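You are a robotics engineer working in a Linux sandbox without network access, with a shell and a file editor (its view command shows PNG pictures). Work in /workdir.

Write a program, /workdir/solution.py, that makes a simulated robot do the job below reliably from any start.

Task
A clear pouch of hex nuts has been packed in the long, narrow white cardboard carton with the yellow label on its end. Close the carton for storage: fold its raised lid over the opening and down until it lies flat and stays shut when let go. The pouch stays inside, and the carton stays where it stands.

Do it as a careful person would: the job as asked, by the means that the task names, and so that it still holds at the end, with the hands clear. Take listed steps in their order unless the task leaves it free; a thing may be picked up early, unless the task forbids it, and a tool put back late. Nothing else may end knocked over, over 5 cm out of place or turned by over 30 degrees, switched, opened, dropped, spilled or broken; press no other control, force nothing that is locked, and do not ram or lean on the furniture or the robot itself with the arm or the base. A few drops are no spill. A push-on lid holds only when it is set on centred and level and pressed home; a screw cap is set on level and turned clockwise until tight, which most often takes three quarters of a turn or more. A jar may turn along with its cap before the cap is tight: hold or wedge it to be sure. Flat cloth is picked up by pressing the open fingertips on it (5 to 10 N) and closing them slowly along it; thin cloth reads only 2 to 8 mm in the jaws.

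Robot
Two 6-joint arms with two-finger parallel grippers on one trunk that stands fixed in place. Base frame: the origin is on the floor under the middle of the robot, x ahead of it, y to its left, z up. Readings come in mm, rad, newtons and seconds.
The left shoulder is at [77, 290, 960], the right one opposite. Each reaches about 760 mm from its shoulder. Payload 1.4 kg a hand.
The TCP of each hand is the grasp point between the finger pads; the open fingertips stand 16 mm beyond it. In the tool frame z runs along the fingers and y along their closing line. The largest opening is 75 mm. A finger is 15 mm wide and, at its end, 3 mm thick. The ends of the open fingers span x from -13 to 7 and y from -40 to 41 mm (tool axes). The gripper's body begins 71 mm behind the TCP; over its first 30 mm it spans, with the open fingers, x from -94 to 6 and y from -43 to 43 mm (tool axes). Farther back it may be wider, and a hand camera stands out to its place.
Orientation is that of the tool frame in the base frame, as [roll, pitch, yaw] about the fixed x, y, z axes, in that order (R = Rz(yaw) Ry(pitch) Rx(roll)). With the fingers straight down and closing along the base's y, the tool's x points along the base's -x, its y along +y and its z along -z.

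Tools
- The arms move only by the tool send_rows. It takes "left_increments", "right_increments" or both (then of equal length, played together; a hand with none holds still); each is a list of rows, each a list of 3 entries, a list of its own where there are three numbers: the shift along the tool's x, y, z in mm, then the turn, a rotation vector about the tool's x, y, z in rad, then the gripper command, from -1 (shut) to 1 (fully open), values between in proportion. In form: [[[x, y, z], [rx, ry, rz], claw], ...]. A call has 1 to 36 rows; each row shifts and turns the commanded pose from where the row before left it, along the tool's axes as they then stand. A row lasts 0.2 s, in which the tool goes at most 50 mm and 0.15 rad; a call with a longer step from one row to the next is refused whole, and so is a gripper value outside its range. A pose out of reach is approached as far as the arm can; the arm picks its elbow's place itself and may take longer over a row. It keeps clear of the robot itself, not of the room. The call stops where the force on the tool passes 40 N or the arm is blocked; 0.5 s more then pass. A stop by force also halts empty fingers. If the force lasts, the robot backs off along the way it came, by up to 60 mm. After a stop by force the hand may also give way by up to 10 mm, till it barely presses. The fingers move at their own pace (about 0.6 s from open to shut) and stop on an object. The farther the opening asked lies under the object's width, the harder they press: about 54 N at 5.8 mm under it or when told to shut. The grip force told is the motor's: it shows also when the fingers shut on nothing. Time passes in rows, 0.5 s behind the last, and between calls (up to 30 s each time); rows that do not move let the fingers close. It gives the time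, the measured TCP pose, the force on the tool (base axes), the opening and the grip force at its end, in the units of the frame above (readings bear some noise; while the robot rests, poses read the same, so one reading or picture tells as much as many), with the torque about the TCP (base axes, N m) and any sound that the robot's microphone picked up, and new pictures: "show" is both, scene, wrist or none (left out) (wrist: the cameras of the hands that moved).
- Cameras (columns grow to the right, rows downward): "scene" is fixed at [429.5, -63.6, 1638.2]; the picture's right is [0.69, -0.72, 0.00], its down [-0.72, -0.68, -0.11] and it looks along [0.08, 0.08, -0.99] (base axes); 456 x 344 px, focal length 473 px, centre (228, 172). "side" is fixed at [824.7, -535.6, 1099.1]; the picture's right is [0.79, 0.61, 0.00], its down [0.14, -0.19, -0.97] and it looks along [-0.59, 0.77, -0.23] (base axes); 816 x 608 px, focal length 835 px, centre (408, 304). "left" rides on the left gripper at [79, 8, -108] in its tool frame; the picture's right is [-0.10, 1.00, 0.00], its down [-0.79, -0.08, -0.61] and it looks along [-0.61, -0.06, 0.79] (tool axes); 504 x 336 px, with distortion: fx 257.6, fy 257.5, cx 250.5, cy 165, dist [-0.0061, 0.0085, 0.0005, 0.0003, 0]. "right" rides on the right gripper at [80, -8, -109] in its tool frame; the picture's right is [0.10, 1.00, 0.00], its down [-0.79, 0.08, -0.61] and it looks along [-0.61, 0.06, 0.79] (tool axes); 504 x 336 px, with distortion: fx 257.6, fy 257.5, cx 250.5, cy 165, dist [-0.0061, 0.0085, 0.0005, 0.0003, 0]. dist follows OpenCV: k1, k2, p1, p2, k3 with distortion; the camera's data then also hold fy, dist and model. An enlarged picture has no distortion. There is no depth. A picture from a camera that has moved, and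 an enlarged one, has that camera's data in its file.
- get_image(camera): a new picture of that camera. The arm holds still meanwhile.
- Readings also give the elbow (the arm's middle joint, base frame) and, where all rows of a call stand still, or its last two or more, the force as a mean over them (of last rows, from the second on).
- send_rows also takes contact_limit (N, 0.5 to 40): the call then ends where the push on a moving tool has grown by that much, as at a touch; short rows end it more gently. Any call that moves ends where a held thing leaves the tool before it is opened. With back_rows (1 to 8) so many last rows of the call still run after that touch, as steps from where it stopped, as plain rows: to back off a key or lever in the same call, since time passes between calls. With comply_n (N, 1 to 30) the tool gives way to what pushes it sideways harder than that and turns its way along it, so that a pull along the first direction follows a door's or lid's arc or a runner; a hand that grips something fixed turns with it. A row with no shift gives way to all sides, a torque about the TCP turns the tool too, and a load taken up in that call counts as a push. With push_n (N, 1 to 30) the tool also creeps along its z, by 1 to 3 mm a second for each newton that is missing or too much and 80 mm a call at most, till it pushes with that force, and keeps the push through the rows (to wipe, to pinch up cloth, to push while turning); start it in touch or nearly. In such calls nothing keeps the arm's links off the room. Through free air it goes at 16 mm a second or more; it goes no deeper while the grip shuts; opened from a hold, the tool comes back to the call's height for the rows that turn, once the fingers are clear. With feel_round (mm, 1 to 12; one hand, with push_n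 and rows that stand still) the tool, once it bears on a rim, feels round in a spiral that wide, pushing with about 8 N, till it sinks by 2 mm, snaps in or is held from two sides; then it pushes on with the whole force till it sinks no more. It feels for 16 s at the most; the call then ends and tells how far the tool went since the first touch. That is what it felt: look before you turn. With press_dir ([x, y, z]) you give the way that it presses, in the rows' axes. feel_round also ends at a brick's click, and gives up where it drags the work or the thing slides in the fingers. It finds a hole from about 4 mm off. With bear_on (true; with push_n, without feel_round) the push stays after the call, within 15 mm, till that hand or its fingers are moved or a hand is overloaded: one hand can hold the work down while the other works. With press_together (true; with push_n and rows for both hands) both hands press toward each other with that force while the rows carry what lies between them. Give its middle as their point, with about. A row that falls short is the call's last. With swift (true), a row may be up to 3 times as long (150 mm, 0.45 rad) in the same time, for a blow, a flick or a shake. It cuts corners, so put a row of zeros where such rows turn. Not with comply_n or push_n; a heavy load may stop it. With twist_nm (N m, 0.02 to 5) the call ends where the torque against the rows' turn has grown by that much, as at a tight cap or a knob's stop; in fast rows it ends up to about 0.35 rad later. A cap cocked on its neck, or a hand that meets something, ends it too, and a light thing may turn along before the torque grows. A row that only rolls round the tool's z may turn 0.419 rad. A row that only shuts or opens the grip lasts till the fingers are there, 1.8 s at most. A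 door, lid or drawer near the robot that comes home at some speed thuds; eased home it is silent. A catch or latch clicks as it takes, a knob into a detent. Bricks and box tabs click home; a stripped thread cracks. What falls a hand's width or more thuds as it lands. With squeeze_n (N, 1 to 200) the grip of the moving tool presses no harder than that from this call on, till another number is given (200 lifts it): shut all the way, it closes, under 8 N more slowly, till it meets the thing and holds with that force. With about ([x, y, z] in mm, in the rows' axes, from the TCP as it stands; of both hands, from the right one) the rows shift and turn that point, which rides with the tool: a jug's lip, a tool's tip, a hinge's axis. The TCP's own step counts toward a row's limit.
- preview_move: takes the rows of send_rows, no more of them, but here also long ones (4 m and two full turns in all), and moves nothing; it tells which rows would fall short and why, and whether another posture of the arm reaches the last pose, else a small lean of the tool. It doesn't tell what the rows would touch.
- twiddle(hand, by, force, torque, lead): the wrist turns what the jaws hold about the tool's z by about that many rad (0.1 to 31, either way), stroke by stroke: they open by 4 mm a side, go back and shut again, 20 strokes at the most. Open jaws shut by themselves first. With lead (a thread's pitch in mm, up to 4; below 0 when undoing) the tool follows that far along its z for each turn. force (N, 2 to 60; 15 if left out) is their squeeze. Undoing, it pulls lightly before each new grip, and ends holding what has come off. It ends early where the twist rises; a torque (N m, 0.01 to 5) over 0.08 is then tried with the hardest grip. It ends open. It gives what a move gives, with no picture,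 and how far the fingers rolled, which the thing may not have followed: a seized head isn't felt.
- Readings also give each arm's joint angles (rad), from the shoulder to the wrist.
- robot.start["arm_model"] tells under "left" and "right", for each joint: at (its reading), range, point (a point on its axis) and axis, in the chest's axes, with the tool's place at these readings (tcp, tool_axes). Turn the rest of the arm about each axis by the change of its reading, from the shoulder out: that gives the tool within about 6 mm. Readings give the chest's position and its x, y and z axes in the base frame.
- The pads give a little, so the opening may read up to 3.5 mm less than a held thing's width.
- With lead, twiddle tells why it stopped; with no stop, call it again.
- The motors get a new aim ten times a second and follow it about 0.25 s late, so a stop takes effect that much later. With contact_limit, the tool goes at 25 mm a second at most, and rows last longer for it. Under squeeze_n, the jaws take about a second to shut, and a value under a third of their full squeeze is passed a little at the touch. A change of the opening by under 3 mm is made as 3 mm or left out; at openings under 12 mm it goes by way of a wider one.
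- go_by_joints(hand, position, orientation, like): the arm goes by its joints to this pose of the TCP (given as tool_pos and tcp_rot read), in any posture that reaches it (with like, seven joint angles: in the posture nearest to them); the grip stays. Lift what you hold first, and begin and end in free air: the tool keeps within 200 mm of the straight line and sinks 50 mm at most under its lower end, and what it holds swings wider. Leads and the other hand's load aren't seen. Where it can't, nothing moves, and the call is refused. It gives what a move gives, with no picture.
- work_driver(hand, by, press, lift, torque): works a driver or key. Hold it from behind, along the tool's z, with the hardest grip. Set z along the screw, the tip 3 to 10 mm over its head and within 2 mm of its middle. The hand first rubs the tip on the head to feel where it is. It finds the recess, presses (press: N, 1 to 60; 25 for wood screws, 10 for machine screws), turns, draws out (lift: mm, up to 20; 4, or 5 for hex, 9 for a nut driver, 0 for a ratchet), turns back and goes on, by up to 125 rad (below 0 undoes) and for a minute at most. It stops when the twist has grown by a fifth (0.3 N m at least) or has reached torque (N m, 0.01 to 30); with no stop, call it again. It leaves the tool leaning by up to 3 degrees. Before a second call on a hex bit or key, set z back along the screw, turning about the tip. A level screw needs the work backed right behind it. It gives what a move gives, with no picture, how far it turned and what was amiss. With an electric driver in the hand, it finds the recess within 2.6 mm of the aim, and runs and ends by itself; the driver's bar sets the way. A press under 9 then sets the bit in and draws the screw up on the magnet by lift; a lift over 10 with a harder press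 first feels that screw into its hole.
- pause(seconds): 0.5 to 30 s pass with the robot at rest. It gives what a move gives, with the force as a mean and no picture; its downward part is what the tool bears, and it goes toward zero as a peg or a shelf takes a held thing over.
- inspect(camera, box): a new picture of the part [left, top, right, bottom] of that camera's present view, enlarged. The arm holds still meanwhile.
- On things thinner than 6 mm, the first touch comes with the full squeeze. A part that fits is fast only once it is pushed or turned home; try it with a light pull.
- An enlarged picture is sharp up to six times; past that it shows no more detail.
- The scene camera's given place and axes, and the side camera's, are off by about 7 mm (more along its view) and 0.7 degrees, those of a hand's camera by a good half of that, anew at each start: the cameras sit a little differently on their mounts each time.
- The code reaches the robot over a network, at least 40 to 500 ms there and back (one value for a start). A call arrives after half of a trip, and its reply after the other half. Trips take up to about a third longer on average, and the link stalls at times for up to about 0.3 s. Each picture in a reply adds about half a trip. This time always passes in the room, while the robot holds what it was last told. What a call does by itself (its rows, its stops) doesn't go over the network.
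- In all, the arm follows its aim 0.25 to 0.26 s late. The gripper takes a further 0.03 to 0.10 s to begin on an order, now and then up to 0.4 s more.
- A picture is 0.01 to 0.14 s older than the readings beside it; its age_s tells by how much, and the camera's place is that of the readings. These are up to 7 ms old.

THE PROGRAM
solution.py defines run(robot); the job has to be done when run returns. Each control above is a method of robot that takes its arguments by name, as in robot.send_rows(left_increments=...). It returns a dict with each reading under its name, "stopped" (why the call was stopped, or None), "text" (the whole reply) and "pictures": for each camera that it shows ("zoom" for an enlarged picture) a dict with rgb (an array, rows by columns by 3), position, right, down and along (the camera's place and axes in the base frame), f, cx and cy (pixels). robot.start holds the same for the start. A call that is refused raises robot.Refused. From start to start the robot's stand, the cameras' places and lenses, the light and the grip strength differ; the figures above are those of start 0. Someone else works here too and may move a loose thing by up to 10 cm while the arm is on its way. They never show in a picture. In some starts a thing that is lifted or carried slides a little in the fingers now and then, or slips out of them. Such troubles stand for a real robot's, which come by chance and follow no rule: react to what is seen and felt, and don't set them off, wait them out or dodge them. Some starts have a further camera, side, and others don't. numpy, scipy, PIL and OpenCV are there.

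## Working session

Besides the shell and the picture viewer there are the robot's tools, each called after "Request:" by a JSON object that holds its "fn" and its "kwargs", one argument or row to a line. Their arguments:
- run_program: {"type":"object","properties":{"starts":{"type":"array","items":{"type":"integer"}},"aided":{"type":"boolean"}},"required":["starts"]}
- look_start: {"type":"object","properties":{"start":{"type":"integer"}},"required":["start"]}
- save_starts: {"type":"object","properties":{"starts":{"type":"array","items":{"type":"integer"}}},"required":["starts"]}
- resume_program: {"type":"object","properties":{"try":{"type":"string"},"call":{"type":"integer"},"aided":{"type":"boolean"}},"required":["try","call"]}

Start 0 reads:
clock: 0.0
left_tool_pos: [308.4, 129.1, 985.1]
left_tcp_rot: [-3.131, 0.005, -3.14]
left_force: [0.3, -0.3, -0.2]
left_torque: [-0.02, 0.0, -0.03]
left_finger_gap: 75.1
left_finger_force: 0.1
left_joint angles: [0.525, 0.246, 0.0, 1.527, 1.36, 1.564, 0.527]
left_elbow: [133.1, 258.1, 1216.0]
right_tool_pos: [306.5, -135.7, 988.2]
right_tcp_rot: [3.138, 0.011, -3.138]
right_force: [-0.6, 0.5, -0.8]
right_torque: [-0.02, 0.01, 0.01]
right_finger_gap: 75.1
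right_finger_force: 0.1
right_joint angles: [0.517, 0.227, 0.0, 1.538, 1.367, 1.573, 0.511]
right_elbow: [129.2, -261.0, 1217.1]
chest position: [-0.1, -0.1, 960.0]
chest axes: [[1.0, -0.0002, 0.0], [0.0002, 1.0, 0.0], [0.0, 0.0, 1.0]]
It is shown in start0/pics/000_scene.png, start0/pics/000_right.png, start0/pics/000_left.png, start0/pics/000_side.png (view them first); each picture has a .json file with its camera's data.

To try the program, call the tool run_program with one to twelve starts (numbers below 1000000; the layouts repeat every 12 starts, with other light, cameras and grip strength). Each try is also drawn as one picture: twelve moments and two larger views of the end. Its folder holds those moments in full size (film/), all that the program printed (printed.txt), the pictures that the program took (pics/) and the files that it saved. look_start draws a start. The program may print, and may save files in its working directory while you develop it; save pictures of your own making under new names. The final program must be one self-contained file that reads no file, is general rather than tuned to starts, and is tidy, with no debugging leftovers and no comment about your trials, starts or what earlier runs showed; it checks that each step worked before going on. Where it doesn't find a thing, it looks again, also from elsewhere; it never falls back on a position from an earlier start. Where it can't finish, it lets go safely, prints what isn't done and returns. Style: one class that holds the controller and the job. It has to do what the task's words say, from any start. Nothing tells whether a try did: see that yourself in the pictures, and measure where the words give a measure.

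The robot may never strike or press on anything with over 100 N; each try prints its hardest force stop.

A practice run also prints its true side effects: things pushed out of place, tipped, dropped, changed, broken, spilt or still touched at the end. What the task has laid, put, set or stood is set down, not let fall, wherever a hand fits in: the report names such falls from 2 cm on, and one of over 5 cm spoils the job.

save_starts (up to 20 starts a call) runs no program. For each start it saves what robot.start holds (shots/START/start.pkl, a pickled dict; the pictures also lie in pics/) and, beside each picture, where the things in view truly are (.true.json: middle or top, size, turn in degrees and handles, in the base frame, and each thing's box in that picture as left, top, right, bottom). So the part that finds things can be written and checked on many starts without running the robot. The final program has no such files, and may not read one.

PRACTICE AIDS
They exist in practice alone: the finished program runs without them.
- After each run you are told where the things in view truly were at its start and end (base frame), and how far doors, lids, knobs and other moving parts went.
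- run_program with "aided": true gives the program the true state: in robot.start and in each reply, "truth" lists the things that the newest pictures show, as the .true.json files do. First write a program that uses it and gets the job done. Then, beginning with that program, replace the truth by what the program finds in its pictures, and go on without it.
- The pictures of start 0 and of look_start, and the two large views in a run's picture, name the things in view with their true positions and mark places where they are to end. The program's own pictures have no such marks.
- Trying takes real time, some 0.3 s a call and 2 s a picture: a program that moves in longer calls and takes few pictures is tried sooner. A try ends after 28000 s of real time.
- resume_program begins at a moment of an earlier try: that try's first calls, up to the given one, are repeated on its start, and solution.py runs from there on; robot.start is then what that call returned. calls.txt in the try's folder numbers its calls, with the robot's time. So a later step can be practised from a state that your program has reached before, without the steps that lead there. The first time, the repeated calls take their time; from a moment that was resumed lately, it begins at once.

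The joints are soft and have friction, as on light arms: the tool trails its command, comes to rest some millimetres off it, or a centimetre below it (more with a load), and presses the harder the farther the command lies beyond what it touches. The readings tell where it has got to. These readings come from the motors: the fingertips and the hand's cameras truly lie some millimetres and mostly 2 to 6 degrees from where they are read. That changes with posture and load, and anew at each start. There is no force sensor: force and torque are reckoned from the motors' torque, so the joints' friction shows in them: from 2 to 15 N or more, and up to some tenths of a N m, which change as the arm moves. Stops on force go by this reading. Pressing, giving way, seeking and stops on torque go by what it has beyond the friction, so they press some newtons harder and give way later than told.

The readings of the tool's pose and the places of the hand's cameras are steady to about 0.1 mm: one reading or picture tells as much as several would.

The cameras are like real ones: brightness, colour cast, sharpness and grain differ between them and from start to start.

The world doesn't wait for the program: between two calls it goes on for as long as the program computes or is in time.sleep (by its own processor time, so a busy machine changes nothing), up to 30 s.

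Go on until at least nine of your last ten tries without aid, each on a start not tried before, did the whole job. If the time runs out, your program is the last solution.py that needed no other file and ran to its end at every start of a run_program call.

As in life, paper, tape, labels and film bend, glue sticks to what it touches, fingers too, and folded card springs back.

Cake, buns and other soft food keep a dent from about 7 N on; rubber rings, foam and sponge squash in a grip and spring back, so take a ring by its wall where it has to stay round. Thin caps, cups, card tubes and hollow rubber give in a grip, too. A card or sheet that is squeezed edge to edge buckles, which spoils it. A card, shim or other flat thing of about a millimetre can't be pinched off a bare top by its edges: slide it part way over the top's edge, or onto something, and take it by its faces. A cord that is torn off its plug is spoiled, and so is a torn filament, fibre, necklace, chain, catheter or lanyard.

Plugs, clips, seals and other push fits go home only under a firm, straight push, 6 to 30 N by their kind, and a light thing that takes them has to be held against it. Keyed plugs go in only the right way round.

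```bash
cd /workdir; ls -laR . | head -50; cat start0/pics/*.json; nproc; free -g; python3 -c "import cv2, scipy, numpy, sys; print(cv2.__version__, scipy.__version__, numpy.__version__, sys.version)"
```

```text
.:
total 16
drwxr-xr-x  4 agent agent 4096 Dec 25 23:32 .
drwxr-xr-x 22 root  root  4096 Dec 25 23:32 ..
drwxr-xr-x  2 agent agent 4096 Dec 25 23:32 pics
drwxr-xr-x  3 agent agent 4096 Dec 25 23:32 start0

./pics:
total 8
drwxr-xr-x 2 agent agent 4096 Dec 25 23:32 .
drwxr-xr-x 4 agent agent 4096 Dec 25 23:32 ..

./start0:
total 12
drwxr-xr-x 3 agent agent 4096 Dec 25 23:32 .
drwxr-xr-x 4 agent agent 4096 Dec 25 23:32 ..
drwxr-xr-x 2 agent agent 4096 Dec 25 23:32 pics

./start0/pics:
total 1476
drwxr-xr-x 2 agent agent   4096 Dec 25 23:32 .
drwxr-xr-x 3 agent agent   4096 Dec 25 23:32 ..
-rw-r--r-- 1 agent agent    276 Jan  1  1970 000_left.json
-rw-r--r-- 1 agent agent 240931 Jan  1  1970 000_left.png
-rw-r--r-- 1 agent agent    275 Jan  1  1970 000_right.json
-rw-r--r-- 1 agent agent 234175 Jan  1  1970 000_right.png
-rw-r--r-- 1 agent agent    196 Jan  1  1970 000_scene.json
-rw-r--r-- 1 agent agent 299551 Jan  1  1970 000_scene.png
-rw-r--r-- 1 agent agent    193 Jan  1  1970 000_side.json
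-rw-r--r-- 1 agent agent 701959 Jan  1  1970 000_side.png
{"position": [229.2, 137.8, 1092.7], "right": [0.0956, 0.9954, -0.0098], "down": [0.7842, -0.0693, 0.6167], "along": [0.6132, -0.0666, -0.7872], "f": 257.6, "cx": 250.5, "cy": 165.0, "fy": 257.5, "dist": [-0.0061, 0.0085, 0.0005, 0.0003, 0], "model": "radial", "age_s": 0.044}{"position": [225.8, -144.5, 1096.3], "right": [-0.1024, 0.9947, 0.0025], "down": [0.7806, 0.0788, 0.6201], "along": [0.6167, 0.0654, -0.7845], "f": 257.6, "cx": 250.5, "cy": 165.0, "fy": 257.5, "dist": [-0.0061, 0.0085, 0.0005, 0.0003, 0], "model": "radial", "age_s": 0.031}{"position": [429.5, -63.6, 1638.2], "right": [0.6889, -0.7248, 0.0], "down": [-0.7204, -0.6847, -0.1107], "along": [0.0802, 0.0762, -0.9939], "f": 472.6, "cx": 228.0, "cy": 172.0, "age_s": 0.035}{"position": [824.7, -535.6, 1099.1], "right": [0.7949, 0.6067, 0.0], "down": [0.1414, -0.1853, -0.9725], "along": [-0.59, 0.773, -0.2331], "f": 835.2, "cx": 408.0, "cy": 304.0, "age_s": 0.027}2
               total        used        free      shared  buff/cache   available
Mem:               3           0           3           0           0           3
Swap:              0           0           0
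4.12.0 1.16.1 2.3.5 3.13.15 (main, Aug  5 2026, 12:25:43) [GCC 15.3.0]
```

View /workdir/start0/pics/000_scene.png

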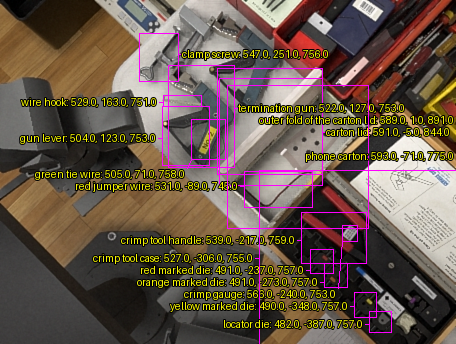

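View /workdir/start0/pics/000_side.png

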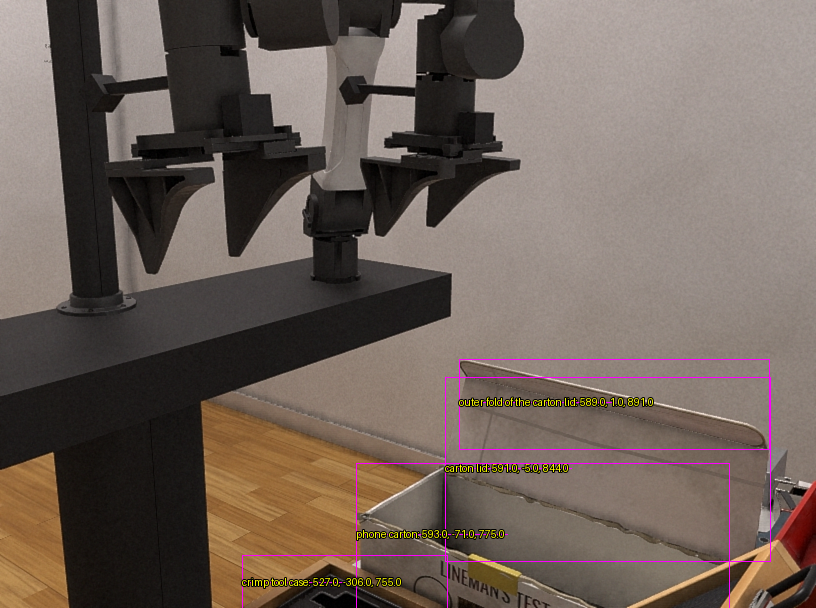

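View /workdir/start0/pics/000_left.png

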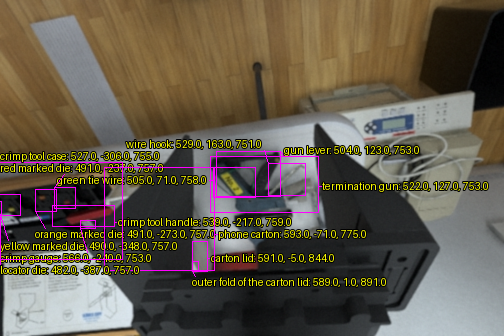

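View /workdir/start0/pics/000_right.png

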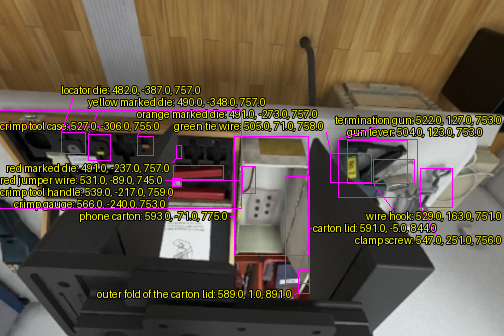

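Request:
{"fn": "save_starts", "kwargs": {
  "starts": [0,1,2,3,4,5,6,7,8,9,10,11,12,13,14,15,16,17,18,19]
}}

```text
shots/0: start.pkl, pics/000_scene.true.json, pics/000_right.true.json, pics/000_left.true.json, pics/000_side.true.json
shots/1: start.pkl, pics/000_scene.true.json, pics/000_right.true.json, pics/000_left.true.json, pics/000_side.true.json
shots/2: start.pkl, pics/000_scene.true.json, pics/000_right.true.json, pics/000_left.true.json, pics/000_side.true.json
shots/3: start.pkl, pics/000_scene.true.json, pics/000_right.true.json, pics/000_left.true.json, pics/000_side.true.json
shots/4: start.pkl, pics/000_scene.true.json, pics/000_right.true.json, pics/000_left.true.json, pics/000_side.true.json
shots/5: start.pkl, pics/000_scene.true.json, pics/000_right.true.json, pics/000_left.true.json, pics/000_side.true.json
shots/6: start.pkl, pics/000_scene.true.json, pics/000_right.true.json, pics/000_left.true.json, pics/000_side.true.json
shots/7: start.pkl, pics/000_scene.true.json, pics/000_right.true.json, pics/000_left.true.json, pics/000_side.true.json
shots/8: start.pkl, pics/000_scene.true.json, pics/000_right.true.json, pics/000_left.true.json, pics/000_side.true.json
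shots/9: start.pkl, pics/000_scene.true.json, pics/000_right.true.json, pics/000_left.true.json, pics/000_side.true.json
shots/10: start.pkl, pics/000_scene.true.json, pics/000_right.true.json, pics/000_left.true.json, pics/000_side.true.json
shots/11: start.pkl, pics/000_scene.true.json, pics/000_right.true.json, pics/000_left.true.json, pics/000_side.true.json
shots/12: start.pkl, pics/000_scene.true.json, pics/000_right.true.json, pics/000_left.true.json, pics/000_side.true.json
shots/13: start.pkl, pics/000_scene.true.json, pics/000_right.true.json, pics/000_left.true.json, pics/000_side.true.json
shots/14: start.pkl, pics/000_scene.true.json, pics/000_right.true.json, pics/000_left.true.json, pics/000_side.true.json
shots/15: start.pkl, pics/000_scene.true.json, pics/000_right.true.json, pics/000_left.true.json, pics/000_side.true.json
shots/16: start.pkl, pics/000_scene.true.json, pics/000_right.true.json, pics/000_left.true.json, pics/000_side.true.json
shots/17: start.pkl, pics/000_scene.true.json, pics/000_right.true.json, pics/000_left.true.json, pics/000_side.true.json
shots/18: start.pkl, pics/000_scene.true.json, pics/000_right.true.json, pics/000_left.true.json, pics/000_side.true.json
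shots/19: start.pkl, pics/000_scene.true.json, pics/000_right.true.json, pics/000_left.true.json, pics/000_side.true.json
```

```bash
cd /workdir; ls -R shots/0; cat shots/0/pics/000_scene.true.json; python3 -c "
import pickle
d=pickle.load(open('shots/0/start.pkl','rb'))
for k,v in d.items():
    if k=='pictures':
        for c,p in v.items(): print(c,{a:(b.shape if a=='rgb' else b) for a,b in p.items()})
    else: print(k,v)
"
```

```text
shots/0:
pics
start.pkl

shots/0/pics:
000_left.json
000_left.png
000_left.true.json
000_right.json
000_right.png
000_right.true.json
000_scene.json
000_scene.png
000_scene.true.json
000_side.json
000_side.png
000_side.true.json
{"time_s": 0.0, "things": [{"name": "carton lid", "centre": [591.0, -5.0, 844.0], "handles": [[590.0, 6.0, 874.0]], "moves": "turns", "axis": [-1.0, 0.0, 0.0], "pivot": [590.0, -19.0, 808.0], "now": 110.0, "shut_open": [0.0, 240.0], "box": [219, 78, 322, 185]}, {"name": "gun lever", "centre": [504.0, 123.0, 753.0], "moves": "turns", "axis": [0.0, 0.0, 1.0], "pivot": [548.0, 111.0, 753.0], "now": -0.0, "shut_open": [0.0, 20.0], "box": [162, 106, 209, 165]}, {"name": "green tie wire", "centre": [505.0, 71.0, 758.0], "corners": [[533.0, 99.0, 770.0], [498.0, 108.0, 747.0], [482.0, 46.0, 768.0], [517.0, 39.0, 746.0]], "top_z": 771.0, "box": [191, 119, 225, 159]}, {"name": "red marked die", "centre": [491.0, -237.0, 757.0], "size": [30.0, 54.0, 12.0], "yaw": -90.0, "tilt": 0, "foot_top_z": [751.0, 763.0], "box": [310, 249, 333, 273]}, {"name": "wire hook", "centre": [529.0, 163.0, 751.0], "size": [80.0, 12.0, 2.0], "yaw": -56.0, "tilt": 14, "foot_top_z": [740.0, 761.0], "box": [163, 95, 201, 106]}, {"name": "outer fold of the carton lid", "centre": [589.0, 1.0, 891.0], "moves": "turns", "axis": [1.0, 0.0, 0.0], "pivot":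 [590.0, 8.0, 881.0], "now": 0.7, "shut_open": [-58.0, 150.0], "box": [217, 68, 322, 174]}, {"name": "termination gun", "centre": [522.0, 127.0, 753.0], "size": [174.0, 117.0, 27.0], "yaw": -90.0, "tilt": 0, "foot_top_z": [740.0, 767.0], "box": [168, 65, 234, 167]}, {"name": "orange marked die", "centre": [491.0, -273.0, 757.0], "size": [30.0, 54.0, 12.0], "yaw": -90.0, "tilt": 0, "foot_top_z": [751.0, 763.0], "box": [324, 263, 347, 287]}, {"name": "red jumper wire", "centre": [531.0, -89.0, 745.0], "corners": [[601.0, -112.0, 745.0], [489.0, -42.0, 745.0], [492.0, -90.0, 745.0], [601.0, -112.0, 745.0]], "top_z": 745.0, "box": [244, 171, 312, 207]}, {"name": "crimp tool handle", "centre": [539.0, -217.0, 759.0], "moves": "turns", "axis": [0.0, 0.0, -1.0], "pivot": [555.0, -304.0, 759.0], "now": -0.0, "shut_open": [0.0, 13.0], "box": [301, 212, 366, 263]}, {"name": "clamp screw", "centre": [547.0, 251.0, 756.0], "handles": [[518.0, 247.0, 756.0]], "moves": "turns", "axis": [0.99, 0.14, 0.0], "pivot": [532.0, 249.0, 756.0], "now": -0.0, "shut_open": [0.0, 360.0], "box": [139, 33, 178, 81]}, {"name": "yellow marked die", "centre": [490.0, -348.0, 757.0], "size": [30.0, 54.0, 12.0], "yaw": -90.0, "tilt": 0, "foot_top_z": [751.0, 763.0], "box": [354, 292, 376, 317]}, {"name": "crimp gauge", "centre": [566.0, -240.0, 753.0], "size": [18.0, 24.0, 4.0], "yaw": -84.0, "tilt": 0, "foot_top_z": [751.0, 755.0], "box": [342, 225, 357, 241]}, {"name": "phone carton", "centre": [593.0, -71.0, 775.0], "size": [102.0, 247.0, 70.0], "yaw": -90.0, "tilt": 0, "foot_top_z": [740.0, 810.0], "box": [227, 85, 368, 228]}, {"name": "crimp tool case", "centre": [527.0, -306.0, 755.0], "size": [360.0, 180.0, 30.0], "yaw": -90.0, "tilt": 0, "foot_top_z": [740.0, 770.0], "box": [259, 170, 456, 344]},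 {"name": "locator die", "centre": [482.0, -387.0, 757.0], "size": [30.0, 40.0, 12.0], "yaw": -90.0, "tilt": 0, "foot_top_z": [751.0, 763.0], "box": [369, 311, 391, 332]}]}stopped None
text clock: 0.0
left_tool_pos: [308.4, 129.1, 985.1]
left_tcp_rot: [-3.131, 0.005, -3.14]
left_force: [0.3, -0.3, -0.2]
left_torque: [-0.02, 0.0, -0.03]
left_finger_gap: 75.1
left_finger_force: 0.1
left_joint angles: [0.525, 0.246, 0.0, 1.527, 1.36, 1.564, 0.527]
left_elbow: [133.1, 258.1, 1216.0]
right_tool_pos: [306.5, -135.7, 988.2]
right_tcp_rot: [3.138, 0.011, -3.138]
right_force: [-0.6, 0.5, -0.8]
right_torque: [-0.02, 0.01, 0.01]
right_finger_gap: 75.1
right_finger_force: 0.1
right_joint angles: [0.517, 0.227, 0.0, 1.538, 1.367, 1.573, 0.511]
right_elbow: [129.2, -261.0, 1217.1]
chest position: [-0.1, -0.1, 960.0]
chest axes: [[1.0, -0.0002, 0.0], [0.0002, 1.0, 0.0], [0.0, 0.0, 1.0]]
clock 0.0
left_tool_pos [308.4, 129.1, 985.1]
left_tcp_rot [-3.131, 0.005, -3.14]
left_force [0.3, -0.3, -0.2]
left_torque [-0.02, 0.0, -0.03]
left_finger_gap 75.1
left_finger_force 0.1
left_joint angles [0.525, 0.246, 0.0, 1.527, 1.36, 1.564, 0.527]
left_elbow [133.1, 258.1, 1216.0]
right_tool_pos [306.5, -135.7, 988.2]
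right_tcp_rot [3.138, 0.011, -3.138]
right_force [-0.6, 0.5, -0.8]
right_torque [-0.02, 0.01, 0.01]
right_finger_gap 75.1
right_finger_force 0.1
right_joint angles [0.517, 0.227, 0.0, 1.538, 1.367, 1.573, 0.511]
right_elbow [129.2, -261.0, 1217.1]
chest position [-0.1, -0.1, 960.0]
chest axes [[1.0, -0.0002, 0.0], [0.0002, 1.0, 0.0], [0.0, 0.0, 1.0]]
scene {'position': array([ 429.5,  -63.6, 1638.2]), 'right': array([ 0.6889, -0.7248,  0.    ]), 'down': array([-0.7204, -0.6847, -0.1107]), 'along': array([ 0.0802,  0.0762, -0.9939]), 'f': 472.6, 'cx': 228.0, 'cy': 172.0, 'age_s': 0.035, 'rgb': (344, 456, 3)}
right {'position': array([ 225.8, -144.5, 1096.3]), 'right': array([-0.1024,  0.9947,  0.0025]), 'down': array([0.7806, 0.0788, 0.6201]), 'along': array([ 0.6167,  0.0654, -0.7845]), 'f': 257.6, 'cx': 250.5, 'cy': 165.0, 'fy': 257.5, 'dist': array([-0.0061,  0.0085,  0.0005,  0.0003,  0.    ]), 'model': 'radial', 'age_s': 0.031, 'rgb': (336, 504, 3)}
left {'position': array([ 229.2,  137.8, 1092.7]), 'right': array([ 0.0956,  0.9954, -0.0098]), 'down': array([ 0.7842, -0.0693,  0.6167]), 'along': array([ 0.6132, -0.0666, -0.7872]), 'f': 257.6, 'cx': 250.5, 'cy': 165.0, 'fy': 257.5, 'dist': array([-0.0061,  0.0085,  0.0005,  0.0003,  0.    ]), 'model': 'radial', 'age_s': 0.044, 'rgb': (336, 504, 3)}
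side {'position': array([ 824.7, -535.6, 1099.1]), 'right': array([0.7949, 0.6067, 0.    ]), 'down': array([ 0.1414, -0.1853, -0.9725]), 'along': array([-0.59  ,  0.773 , -0.2331]), 'f': 835.2, 'cx': 408.0, 'cy': 304.0, 'age_s': 0.027, 'rgb': (608, 816, 3)}
arm_model {'left': {'at': [0.52534, 0.24557, 0.0, 1.52751, 1.35926, 1.56399, 0.52674], 'range': [[-2.58309, 3.01942], [-1.53589, 2.05949], [0.0, 0.0], [0.03491, 3.05433], [-1.53589, 1.53589], [0.03491, 3.10669], [-2.05949, 2.05949]], 'point': [[60.0, 300.0, -40.9], [77.3, 289.9, 0.0], [77.3, 289.9, 0.0], [132.8, 257.8, 256.1], [350.9, 131.4, 265.6], [385.7, 111.2, 192.0], [351.7, 130.7, 156.3]], 'axis': [[0.0, 0.0, -1.0], [0.5015, 0.8652, 0.0], [0.0, 0.0, 0.0], [0.5015, 0.8652, 0.0], [0.5015, 0.8652, 0.0], [0.8651, -0.5015, 0.0093], [-0.0046, 0.0105, 0.9999]], 'slides': [False, False, False, False, False, False, False], 'tcp': [308.3, 129.2, 25.2], 'tool_axes': [[-1.0, -0.0014, -0.0046], [-0.0013, 0.9999, -0.0105], [0.0046, -0.0105, -0.9999]]}, 'right': {'at': [0.51662, 0.22724, 0.0, 1.53781, 1.36659, 1.57289, 0.51208], 'range': [[-2.58309, 3.01942], [-1.53589, 2.05949], [0.0, 0.0], [0.03491, 3.05433], [-1.53589, 1.53589], [0.03491, 3.10669], [-2.05949, 2.05949]], 'point': [[60.0, -300.0, -40.9], [77.4, -290.1, 0.0], [77.4, -290.1, 0.0], [129.1, -260.7, 257.2], [348.2, -136.3, 268.8], [383.2, -116.4, 195.2], [349.2, -135.8, 159.5]], 'axis': [[0.0, 0.0, 1.0], [-0.4939, 0.8695, 0.0], [0.0, 0.0, 0.0], [-0.4939, 0.8695, 0.0], [-0.4939, 0.8695, 0.0], [-0.8695, -0.4939, -0.01], [0.0097, 0.0031, -0.9999]], 'slides': [False, False, False, False, False, False, False], 'tcp': [306.4, -135.6, 28.1], 'tool_axes': [[-0.9999, -0.0044, -0.0097], [-0.0045, 1.0, 0.0031], [0.0097, 0.0031, -0.9999]]}}
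```

```bash
cd /workdir; mkdir -p tmp; cat > tmp/ov.py <<'E'
import pickle, json, numpy as np, cv2
ims=[]
for s in range(20):
    d=pickle.load(open(f'shots/{s}/start.pkl','rb'))
    T={}
    import glob
    for f in glob.glob(f'shots/{s}/pics/*.true.json'):
        for t in json.load(open(f))['things']: T[t['name']]=t
    c=T['phone carton'];l=T['carton lid'];o=T['outer fold of the carton lid']
    print(s,[k for k in d if isinstance(d[k],dict) and 'rgb' in d[k]],c['centre'],c['size'],c['yaw'],c['foot_top_z'],'lid',l['pivot'],l['axis'],l['now'],'fold',o['pivot'],o['now'], 'cam',d['scene']['position'],d['scene']['rgb'].shape,d['scene']['f'], d['chest position'])
    ims.append(d['scene']['rgb'])
print(T.keys())
for k in range(2):
    rows=[np.hstack([cv2.resize(i,(456,344)) for i in ims[k*12+r*4:k*12+r*4+4]]) for r in range(3 if k==0 else 2)]
    cv2.imwrite(f'tmp/ov{k}.png',np.vstack(rows)[:,:,::-1])
E
python3 tmp/ov.py
```

```text
Traceback (most recent call last):
  File "/workdir/tmp/ov.py", line 10, in <module>
    print(s,[k for k in d if isinstance(d[k],dict) and 'rgb' in d[k]],c['centre'],c['size'],c['yaw'],c['foot_top_z'],'lid',l['pivot'],l['axis'],l['now'],'fold',o['pivot'],o['now'], 'cam',d['scene']['position'],d['scene']['rgb'].shape,d['scene']['f'], d['chest position'])
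                                                                                                                                                                                           ~^^^^^^^^^
KeyError: 'scene'
```

View /workdir/tmp/ov0.png

```text
The path /workdir/tmp/ov0.png does not exist. Please provide a valid path.
```

```bash
cd /workdir; sed -i "s/d\['scene'\]/d['pictures']['scene']/g; s/\[k for k in d if isinstance(d\[k\],dict) and 'rgb' in d\[k\]\]/list(d['pictures'])/" tmp/ov.py; python3 tmp/ov.py
```

```text
0 ['scene', 'right', 'left', 'side'] [593.0, -71.0, 775.0] [102.0, 247.0, 70.0] -90.0 [740.0, 810.0] lid [590.0, -19.0, 808.0] [-1.0, 0.0, 0.0] 110.0 fold [590.0, 8.0, 881.0] 0.7 cam [ 429.5  -63.6 1638.2] (344, 456, 3) 472.6 [-0.1, -0.1, 960.0]Traceback (most recent call last):
  File "/workdir/tmp/ov.py", line 9, in <module>
    c=T['phone carton'];l=T['carton lid'];o=T['outer fold of the carton lid']
      ~^^^^^^^^^^^^^^^^
KeyError: 'phone carton'
```

View /workdir/tmp/ov0.png

```text
The path /workdir/tmp/ov0.png does not exist. Please provide a valid path.
```

```bash
cd /workdir; cat > tmp/ov.py <<'E'
import pickle, json, numpy as np, cv2, glob
ims=[]
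for s in range(20):
    d=pickle.load(open(f'shots/{s}/start.pkl','rb'))
    T={}
    for f in glob.glob(f'shots/{s}/pics/*.true.json'):
        for t in json.load(open(f))['things']: T[t['name']]=t
    sc=d['pictures']['scene']
    print(s,list(d['pictures']),sc['position'],sc['rgb'].shape,sc['f'], d['chest position'])
    for n,t in T.items():
        if 'carton' in n or 'pouch' in n or 'nut' in n: print('    ',{k:v for k,v in t.items() if k not in('box','moves')})
    ims.append(sc['rgb'])
for k in range(2):
    rows=[np.hstack([cv2.resize(i,(456,344)) for i in ims[k*12+r*4:k*12+r*4+4]]) for r in range(3 if k==0 else 2)]
    cv2.imwrite(f'tmp/ov{k}.png',np.vstack(rows)[:,:,::-1])
E
python3 tmp/ov.py
```

```text
0 ['scene', 'right', 'left', 'side'] [ 429.5  -63.6 1638.2] (344, 456, 3) 472.6 [-0.1, -0.1, 960.0]
     {'name': 'carton lid', 'centre': [591.0, -5.0, 844.0], 'handles': [[590.0, 6.0, 874.0]], 'axis': [-1.0, 0.0, 0.0], 'pivot': [590.0, -19.0, 808.0], 'now': 110.0, 'shut_open': [0.0, 240.0]}
     {'name': 'outer fold of the carton lid', 'centre': [589.0, 1.0, 891.0], 'axis': [1.0, 0.0, 0.0], 'pivot': [590.0, 8.0, 881.0], 'now': 0.7, 'shut_open': [-58.0, 150.0]}
     {'name': 'phone carton', 'centre': [593.0, -71.0, 775.0], 'size': [102.0, 247.0, 70.0], 'yaw': -90.0, 'tilt': 0, 'foot_top_z': [740.0, 810.0]}
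1 ['scene', 'right', 'left', 'side'] [ 309.7 -188.5 1609.8] (344, 456, 3) 472.6 [-0.0, -0.2, 960.0]
     {'name': 'carton lid', 'centre': [641.0, 95.0, 844.0], 'handles': [[640.0, 106.0, 874.0]], 'axis': [-1.0, 0.0, 0.0], 'pivot': [640.0, 81.0, 808.0], 'now': 110.0, 'shut_open': [0.0, 240.0]}
     {'name': 'outer fold of the carton lid', 'centre': [639.0, 101.0, 891.0], 'axis': [1.0, 0.0, 0.0], 'pivot': [640.0, 108.0, 881.0], 'now': 0.7, 'shut_open': [-58.0, 150.0]}
2 ['scene', 'right', 'left', 'side'] [ 449.5  -50.9 1626.9] (344, 456, 3) 472.6 [-0.1, -0.1, 960.0]
     {'name': 'carton lid', 'centre': [591.0, 45.0, 844.0], 'handles': [[590.0, 56.0, 874.0]], 'axis': [-1.0, 0.0, 0.0], 'pivot': [590.0, 31.0, 808.0], 'now': 110.0, 'shut_open': [0.0, 240.0]}
     {'name': 'outer fold of the carton lid', 'centre': [589.0, 51.0, 891.0], 'axis': [1.0, 0.0, 0.0], 'pivot': [590.0, 58.0, 881.0], 'now': 0.7, 'shut_open': [-58.0, 150.0]}
     {'name': 'phone carton', 'centre': [593.0, -21.0, 775.0], 'size': [102.0, 247.0, 70.0], 'yaw': -90.0, 'tilt': 0, 'foot_top_z': [740.0, 810.0]}
3 ['scene', 'right', 'left', 'side'] [ 309.9  -41.4 1628. ] (344, 456, 3) 472.6 [0.0, -0.2, 960.1]
     {'name': 'carton lid', 'centre': [591.0, -5.0, 844.0], 'handles': [[590.0, 6.0, 874.0]], 'axis': [-1.0, 0.0, 0.0], 'pivot': [590.0, -19.0, 808.0], 'now': 110.0, 'shut_open': [0.0, 240.0]}
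     {'name': 'outer fold of the carton lid', 'centre': [589.0, 1.0, 891.0], 'axis': [1.0, 0.0, 0.0], 'pivot': [590.0, 8.0, 881.0], 'now': 0.7, 'shut_open': [-58.0, 150.0]}
     {'name': 'phone carton', 'centre': [593.0, -71.0, 775.0], 'size': [102.0, 247.0, 70.0], 'yaw': -90.0, 'tilt': 0, 'foot_top_z': [740.0, 810.0]}
4 ['scene', 'right', 'left', 'side'] [ 566.5 -198.8 1615.6] (344, 456, 3) 472.6 [0.0, -0.1, 959.9]
     {'name': 'carton lid', 'centre': [641.0, 95.0, 844.0], 'handles': [[640.0, 106.0, 874.0]], 'axis': [-1.0, 0.0, 0.0], 'pivot': [640.0, 82.0, 808.0], 'now': 110.0, 'shut_open': [0.0, 240.0]}
     {'name': 'outer fold of the carton lid', 'centre': [639.0, 101.0, 891.0], 'axis': [1.0, 0.0, 0.0], 'pivot': [640.0, 108.0, 881.0], 'now': 0.7, 'shut_open': [-58.0, 150.0]}
     {'name': 'phone carton', 'centre': [643.0, 29.0, 775.0], 'size': [102.0, 247.0, 70.0], 'yaw': -90.0, 'tilt': 0, 'foot_top_z': [740.0, 810.0]}
5 ['scene', 'right', 'left', 'side'] [ 643.6   -5.3 1610.9] (344, 456, 3) 472.6 [0.1, 0.0, 960.1]
     {'name': 'carton lid', 'centre': [591.0, 45.0, 844.0], 'handles': [[590.0, 56.0, 874.0]], 'axis': [-1.0, 0.0, 0.0], 'pivot': [590.0, 32.0, 808.0], 'now': 110.0, 'shut_open': [0.0, 240.0]}
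     {'name': 'outer fold of the carton lid', 'centre': [589.0, 51.0, 891.0], 'axis': [1.0, 0.0, 0.0], 'pivot': [590.0, 58.0, 881.0], 'now': 0.7, 'shut_open': [-58.0, 150.0]}
     {'name': 'phone carton', 'centre': [593.0, -21.0, 775.0], 'size': [102.0, 247.0, 70.0], 'yaw': -90.0, 'tilt': 0, 'foot_top_z': [740.0, 810.0]}
6 ['scene', 'right', 'left', 'side'] [ 208.6  -64.7 1610.2] (344, 456, 3) 472.6 [0.0, -0.2, 959.8]
     {'name': 'carton lid', 'centre': [591.0, -5.0, 844.0], 'handles': [[590.0, 6.0, 874.0]], 'axis': [-1.0, 0.0, 0.0], 'pivot': [590.0, -19.0, 808.0], 'now': 110.0, 'shut_open': [0.0, 240.0]}
     {'name': 'outer fold of the carton lid', 'centre': [589.0, 1.0, 891.0], 'axis': [1.0, 0.0, 0.0], 'pivot': [590.0, 8.0, 881.0], 'now': 0.7, 'shut_open': [-58.0, 150.0]}
     {'name': 'phone carton', 'centre': [593.0, -71.0, 775.0], 'size': [102.0, 247.0, 70.0], 'yaw': -90.0, 'tilt': 0, 'foot_top_z': [740.0, 810.0]}
7 ['scene', 'right', 'left', 'side'] [ 376.7  -38.7 1658.9] (344, 456, 3) 472.6 [0.0, 0.0, 959.7]
     {'name': 'carton lid', 'centre': [641.0, 95.0, 844.0], 'handles': [[640.0, 106.0, 874.0]], 'axis': [-1.0, 0.0, 0.0], 'pivot': [640.0, 81.0, 808.0], 'now': 110.0, 'shut_open': [0.0, 240.0]}
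     {'name': 'outer fold of the carton lid', 'centre': [639.0, 101.0, 891.0], 'axis': [1.0, 0.0, 0.0], 'pivot': [640.0, 108.0, 881.0], 'now': 0.7, 'shut_open': [-58.0, 150.0]}
     {'name': 'phone carton', 'centre': [643.0, 29.0, 775.0], 'size': [102.0, 247.0, 70.0], 'yaw': -90.0, 'tilt': 0, 'foot_top_z': [740.0, 810.0]}
8 ['scene', 'right', 'left', 'side'] [ 130.3  -26.1 1932.8] (344, 456, 3) 472.6 [0.2, -0.1, 959.9]
     {'name': 'carton lid', 'centre': [591.0, 45.0, 844.0], 'handles': [[590.0, 56.0, 874.0]], 'axis': [-1.0, 0.0, 0.0], 'pivot': [590.0, 31.0, 808.0], 'now': 110.0, 'shut_open': [0.0, 240.0]}
     {'name': 'outer fold of the carton lid', 'centre': [589.0, 51.0, 891.0], 'axis': [1.0, 0.0, 0.0], 'pivot': [590.0, 58.0, 881.0], 'now': 0.7, 'shut_open': [-58.0, 150.0]}
9 ['scene', 'right', 'left', 'side'] [ 271.1  -69.7 1629.9] (344, 456, 3) 472.6 [-0.1, 0.2, 959.9]
     {'name': 'carton lid', 'centre': [591.0, -5.0, 844.0], 'handles': [[590.0, 6.0, 874.0]], 'axis': [-1.0, 0.0, 0.0], 'pivot': [590.0, -19.0, 808.0], 'now': 110.0, 'shut_open': [0.0, 240.0]}
     {'name': 'outer fold of the carton lid', 'centre': [589.0, 1.0, 891.0], 'axis': [1.0, 0.0, 0.0], 'pivot': [590.0, 8.0, 881.0], 'now': 0.7, 'shut_open': [-58.0, 150.0]}
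     {'name': 'phone carton', 'centre': [593.0, -71.0, 775.0], 'size': [102.0, 247.0, 70.0], 'yaw': -90.0, 'tilt': 0, 'foot_top_z': [740.0, 810.0]}
10 ['scene', 'right', 'left', 'side'] [ 248.5  -33.6 1605.7] (344, 456, 3) 384.1 [0.3, 0.2, 959.9]
     {'name': 'carton lid', 'centre': [641.0, 95.0, 844.0], 'handles': [[640.0, 106.0, 874.0]], 'axis': [-1.0, 0.0, 0.0], 'pivot': [640.0, 81.0, 808.0], 'now': 110.0, 'shut_open': [0.0, 240.0]}
     {'name': 'outer fold of the carton lid', 'centre': [639.0, 101.0, 891.0], 'axis': [1.0, 0.0, 0.0], 'pivot': [640.0, 108.0, 881.0], 'now': 0.7, 'shut_open': [-58.0, 150.0]}
11 ['scene', 'right', 'left', 'side'] [ 215.7  -59.9 1623.5] (344, 456, 3) 472.6 [0.1, 0.1, 960.0]
     {'name': 'carton lid', 'centre': [591.0, 45.0, 844.0], 'handles': [[590.0, 56.0, 874.0]], 'axis': [-1.0, 0.0, 0.0], 'pivot': [590.0, 32.0, 808.0], 'now': 110.0, 'shut_open': [0.0, 240.0]}
     {'name': 'outer fold of the carton lid', 'centre': [589.0, 51.0, 891.0], 'axis': [1.0, 0.0, 0.0], 'pivot': [590.0, 58.0, 881.0], 'now': 0.7, 'shut_open': [-58.0, 150.0]}
     {'name': 'phone carton', 'centre': [593.0, -21.0, 775.0], 'size': [102.0, 247.0, 70.0], 'yaw': -90.0, 'tilt': 0, 'foot_top_z': [740.0, 810.0]}
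12 ['scene', 'right', 'left', 'side'] [ 125.7  -76.4 1937.8] (344, 456, 3) 472.6 [0.0, -0.0, 960.1]
     {'name': 'carton lid', 'centre': [591.0, -5.0, 844.0], 'handles': [[590.0, 6.0, 874.0]], 'axis': [-1.0, 0.0, 0.0], 'pivot': [590.0, -19.0, 808.0], 'now': 110.0, 'shut_open': [0.0, 240.0]}
     {'name': 'outer fold of the carton lid', 'centre': [589.0, 1.0, 891.0], 'axis': [1.0, 0.0, 0.0], 'pivot': [590.0, 8.0, 881.0], 'now': 0.7, 'shut_open': [-58.0, 150.0]}
     {'name': 'phone carton', 'centre': [593.0, -71.0, 775.0], 'size': [102.0, 247.0, 70.0], 'yaw': -90.0, 'tilt': 0, 'foot_top_z': [740.0, 810.0]}
13 ['scene', 'right', 'left', 'side'] [ 343.5  -88.7 1621.6] (344, 456, 3) 472.6 [-0.1, 0.1, 959.9]
     {'name': 'carton lid', 'centre': [641.0, 95.0, 844.0], 'handles': [[640.0, 106.0, 874.0]], 'axis': [-1.0, 0.0, 0.0], 'pivot': [640.0, 81.0, 808.0], 'now': 110.0, 'shut_open': [0.0, 240.0]}
     {'name': 'outer fold of the carton lid', 'centre': [639.0, 101.0, 891.0], 'axis': [1.0, 0.0, 0.0], 'pivot': [640.0, 108.0, 881.0], 'now': 0.7, 'shut_open': [-58.0, 150.0]}
     {'name': 'phone carton', 'centre': [643.0, 29.0, 775.0], 'size': [102.0, 247.0, 70.0], 'yaw': -90.0, 'tilt': 0, 'foot_top_z': [740.0, 810.0]}
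14 ['scene', 'right', 'left', 'side'] [ 590.8 -220.1 1578.7] (344, 456, 3) 472.6 [0.0, 0.1, 960.0]
     {'name': 'carton lid', 'centre': [591.0, 45.0, 844.0], 'handles': [[590.0, 56.0, 874.0]], 'axis': [-1.0, 0.0, 0.0], 'pivot': [590.0, 31.0, 808.0], 'now': 110.0, 'shut_open': [0.0, 240.0]}
     {'name': 'outer fold of the carton lid', 'centre': [589.0, 51.0, 891.0], 'axis': [1.0, 0.0, 0.0], 'pivot': [590.0, 58.0, 881.0], 'now': 0.7, 'shut_open': [-58.0, 150.0]}
15 ['scene', 'right', 'left', 'side'] [ 354.5 -271.3 1582.3] (344, 456, 3) 472.6 [-0.1, -0.1, 959.8]
     {'name': 'carton lid', 'centre': [591.0, -5.0, 844.0], 'handles': [[590.0, 6.0, 874.0]], 'axis': [-1.0, 0.0, 0.0], 'pivot': [590.0, -19.0, 808.0], 'now': 110.0, 'shut_open': [0.0, 240.0]}
     {'name': 'outer fold of the carton lid', 'centre': [589.0, 1.0, 891.0], 'axis': [1.0, 0.0, 0.0], 'pivot': [590.0, 8.0, 881.0], 'now': 0.7, 'shut_open': [-58.0, 150.0]}
16 ['scene', 'right', 'left', 'side'] [ 225.8   23.8 1616. ] (344, 456, 3) 466.1 [-0.1, 0.1, 960.0]
     {'name': 'carton lid', 'centre': [641.0, 95.0, 844.0], 'handles': [[640.0, 106.0, 874.0]], 'axis': [-1.0, 0.0, 0.0], 'pivot': [640.0, 81.0, 808.0], 'now': 110.0, 'shut_open': [0.0, 240.0]}
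     {'name': 'outer fold of the carton lid', 'centre': [639.0, 101.0, 891.0], 'axis': [1.0, 0.0, 0.0], 'pivot': [640.0, 108.0, 881.0], 'now': 0.7, 'shut_open': [-58.0, 150.0]}
17 ['scene', 'right', 'left', 'side'] [ 198.7    4.4 1580.1] (344, 456, 3) 472.6 [0.0, 0.1, 960.0]
     {'name': 'carton lid', 'centre': [591.0, 45.0, 844.0], 'handles': [[590.0, 56.0, 874.0]], 'axis': [-1.0, 0.0, 0.0], 'pivot': [590.0, 31.0, 808.0], 'now': 110.0, 'shut_open': [0.0, 240.0]}
     {'name': 'outer fold of the carton lid', 'centre': [589.0, 51.0, 891.0], 'axis': [1.0, 0.0, 0.0], 'pivot': [590.0, 58.0, 881.0], 'now': 0.7, 'shut_open': [-58.0, 150.0]}
     {'name': 'phone carton', 'centre': [593.0, -21.0, 775.0], 'size': [102.0, 247.0, 70.0], 'yaw': -90.0, 'tilt': 0, 'foot_top_z': [740.0, 810.0]}
18 ['scene', 'right', 'left', 'side'] [ 606.5 -123.  1614.2] (344, 456, 3) 472.6 [0.1, 0.0, 959.9]
     {'name': 'carton lid', 'centre': [591.0, -5.0, 844.0], 'handles': [[590.0, 6.0, 874.0]], 'axis': [-1.0, 0.0, 0.0], 'pivot': [590.0, -19.0, 808.0], 'now': 110.0, 'shut_open': [0.0, 240.0]}
     {'name': 'outer fold of the carton lid', 'centre': [589.0, 1.0, 891.0], 'axis': [1.0, 0.0, 0.0], 'pivot': [590.0, 8.0, 881.0], 'now': 0.7, 'shut_open': [-58.0, 150.0]}
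     {'name': 'phone carton', 'centre': [593.0, -71.0, 775.0], 'size': [102.0, 247.0, 70.0], 'yaw': -90.0, 'tilt': 0, 'foot_top_z': [740.0, 810.0]}
19 ['scene', 'right', 'left', 'side'] [ 164.8  -22.6 1949.3] (344, 456, 3) 472.6 [-0.1, 0.1, 960.0]
     {'name': 'carton lid', 'centre': [641.0, 95.0, 844.0], 'handles': [[640.0, 106.0, 874.0]], 'axis': [-1.0, 0.0, 0.0], 'pivot': [640.0, 81.0, 808.0], 'now': 110.0, 'shut_open': [0.0, 240.0]}
     {'name': 'outer fold of the carton lid', 'centre': [639.0, 101.0, 891.0], 'axis': [1.0, 0.0, 0.0], 'pivot': [640.0, 108.0, 881.0], 'now': 0.7, 'shut_open': [-58.0, 150.0]}
```

View /workdir/tmp/ov0.png

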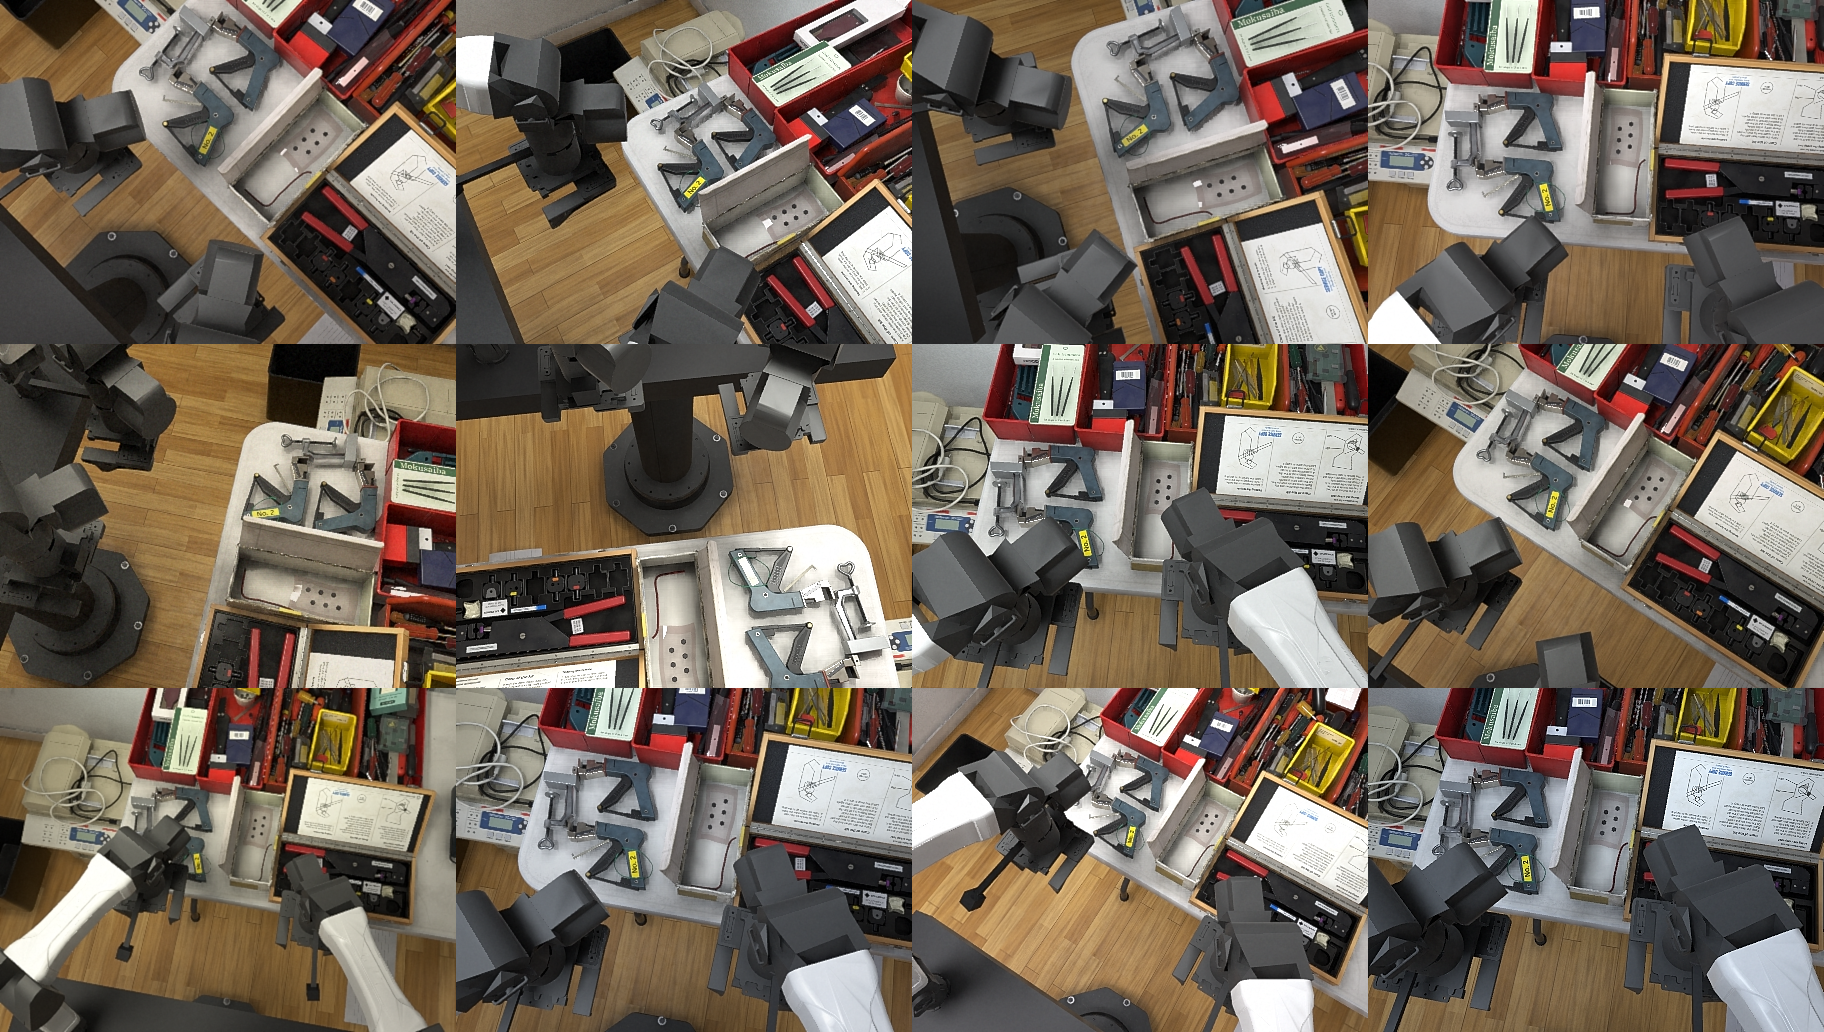

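```bash
cd /workdir; cat > tmp/ov2.py <<'E'
import pickle, json, numpy as np, cv2, glob
ims=[]
for s in range(20):
    d=pickle.load(open(f'shots/{s}/start.pkl','rb'))
    sc=d['pictures']['side']
    print(s,sc['position'],sc['along'],sc['f'],sc['rgb'].shape, d['left_tool_pos'],d['right_tool_pos'])
    ims.append(sc['rgb'])
rows=[np.hstack([cv2.resize(i,(480,358),interpolation=cv2.INTER_AREA) for i in ims[r*4:r*4+4]]) for r in range(4)]
cv2.imwrite(f'tmp/ov2.png',np.vstack(rows)[:,:,::-1])
E
python3 tmp/ov2.py
```

```text
0 [ 824.7 -535.6 1099.1] [-0.59    0.773  -0.2331] 835.2 (608, 816, 3) [308.4, 129.1, 985.1] [306.5, -135.7, 988.2]
1 [1044.7 -319.8 1134.1] [-0.825   0.4911 -0.2797] 835.2 (608, 816, 3) [291.5, 161.7, 984.4] [308.9, -127.8, 984.5]
2 [ 958.4 -365.7 1129.3] [-0.7804  0.5569 -0.2842] 835.2 (608, 816, 3) [300.7, 146.7, 984.8] [313.1, -111.9, 984.7]
3 [1015.6  236.7 1138.2] [-0.8738 -0.393  -0.2864] 835.2 (608, 816, 3) [263.4, 80.3, 985.8] [280.5, -179.3, 1013.2]
4 [ 768.9 -553.4 1164.9] [-0.45    0.8394 -0.3047] 835.2 (608, 816, 3) [299.8, 143.1, 984.8] [263.6, -72.1, 984.1]
5 [1016.3 -211.5 1196.2] [-0.8543  0.3257 -0.4052] 835.2 (608, 816, 3) [303.9, 134.9, 984.9] [256.5, -90.9, 1024.9]
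6 [1046.3  217.6 1065.9] [-0.9168 -0.3666 -0.1582] 835.2 (608, 816, 3) [258.7, 89.1, 1014.1] [301.1, -141.4, 984.1]
7 [1073.4  284.4 1154.1] [-0.8806 -0.3483 -0.3212] 835.2 (608, 816, 3) [301.8, 138.0, 984.6] [264.3, -72.4, 984.6]
8 [ 778.  -562.  1064.3] [-0.5371  0.8273 -0.1645] 835.2 (608, 816, 3) [296.6, 154.1, 1026.3] [295.2, -153.6, 984.3]
9 [ 998.6  228.7 1211.2] [-0.8319 -0.3705 -0.4132] 835.2 (608, 816, 3) [254.2, 96.8, 1008.1] [297.8, -149.4, 984.5]
10 [ 996.3 -352.6 1150. ] [-0.7721  0.5545 -0.3105] 835.2 (608, 816, 3) [331.7, 213.2, 984.4] [309.0, -122.5, 984.6]
11 [1008.6 -290.9 1173.9] [-0.8407  0.4089 -0.3551] 835.2 (608, 816, 3) [245.7, 121.1, 1031.3] [296.9, -149.8, 1008.8]
12 [1015.1 -325.7 1110.4] [-0.867   0.428  -0.2552] 835.2 (608, 816, 3) [313.0, 114.6, 985.2] [294.2, -150.7, 1011.8]
13 [1078.1 -216.9 1137.3] [-0.8855  0.3579 -0.2963] 835.2 (608, 816, 3) [336.8, 207.9, 984.7] [312.3, -119.4, 984.5]
14 [1087.4  -40.8 1120. ] [-0.9627  0.0485 -0.2662] 835.2 (608, 816, 3) [291.6, 159.6, 984.7] [294.0, -159.7, 1007.5]
15 [1105.5  -21.5 1092.4] [-0.9772 -0.0089 -0.2123] 835.2 (608, 816, 3) [307.2, 137.2, 984.4] [335.1, -204.2, 984.5]
16 [1074.7 -270.  1166.7] [-0.8463  0.418  -0.3302] 835.2 (608, 816, 3) [304.2, 134.5, 1007.5] [311.2, -121.6, 984.4]
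17 [ 976.9 -290.4 1216. ] [-0.7887  0.4374 -0.432 ] 835.2 (608, 816, 3) [305.1, 131.4, 984.5] [313.3, -111.3, 984.6]
18 [1049.9  173.5 1104.2] [-0.9265 -0.2975 -0.2305] 835.2 (608, 816, 3) [256.6, 97.2, 1016.9] [289.3, -165.9, 984.2]
19 [1095.5  -67.9 1215.2] [-0.8899  0.1372 -0.435 ] 835.2 (608, 816, 3) [336.9, 202.8, 984.6] [307.6, -125.1, 984.0]
```

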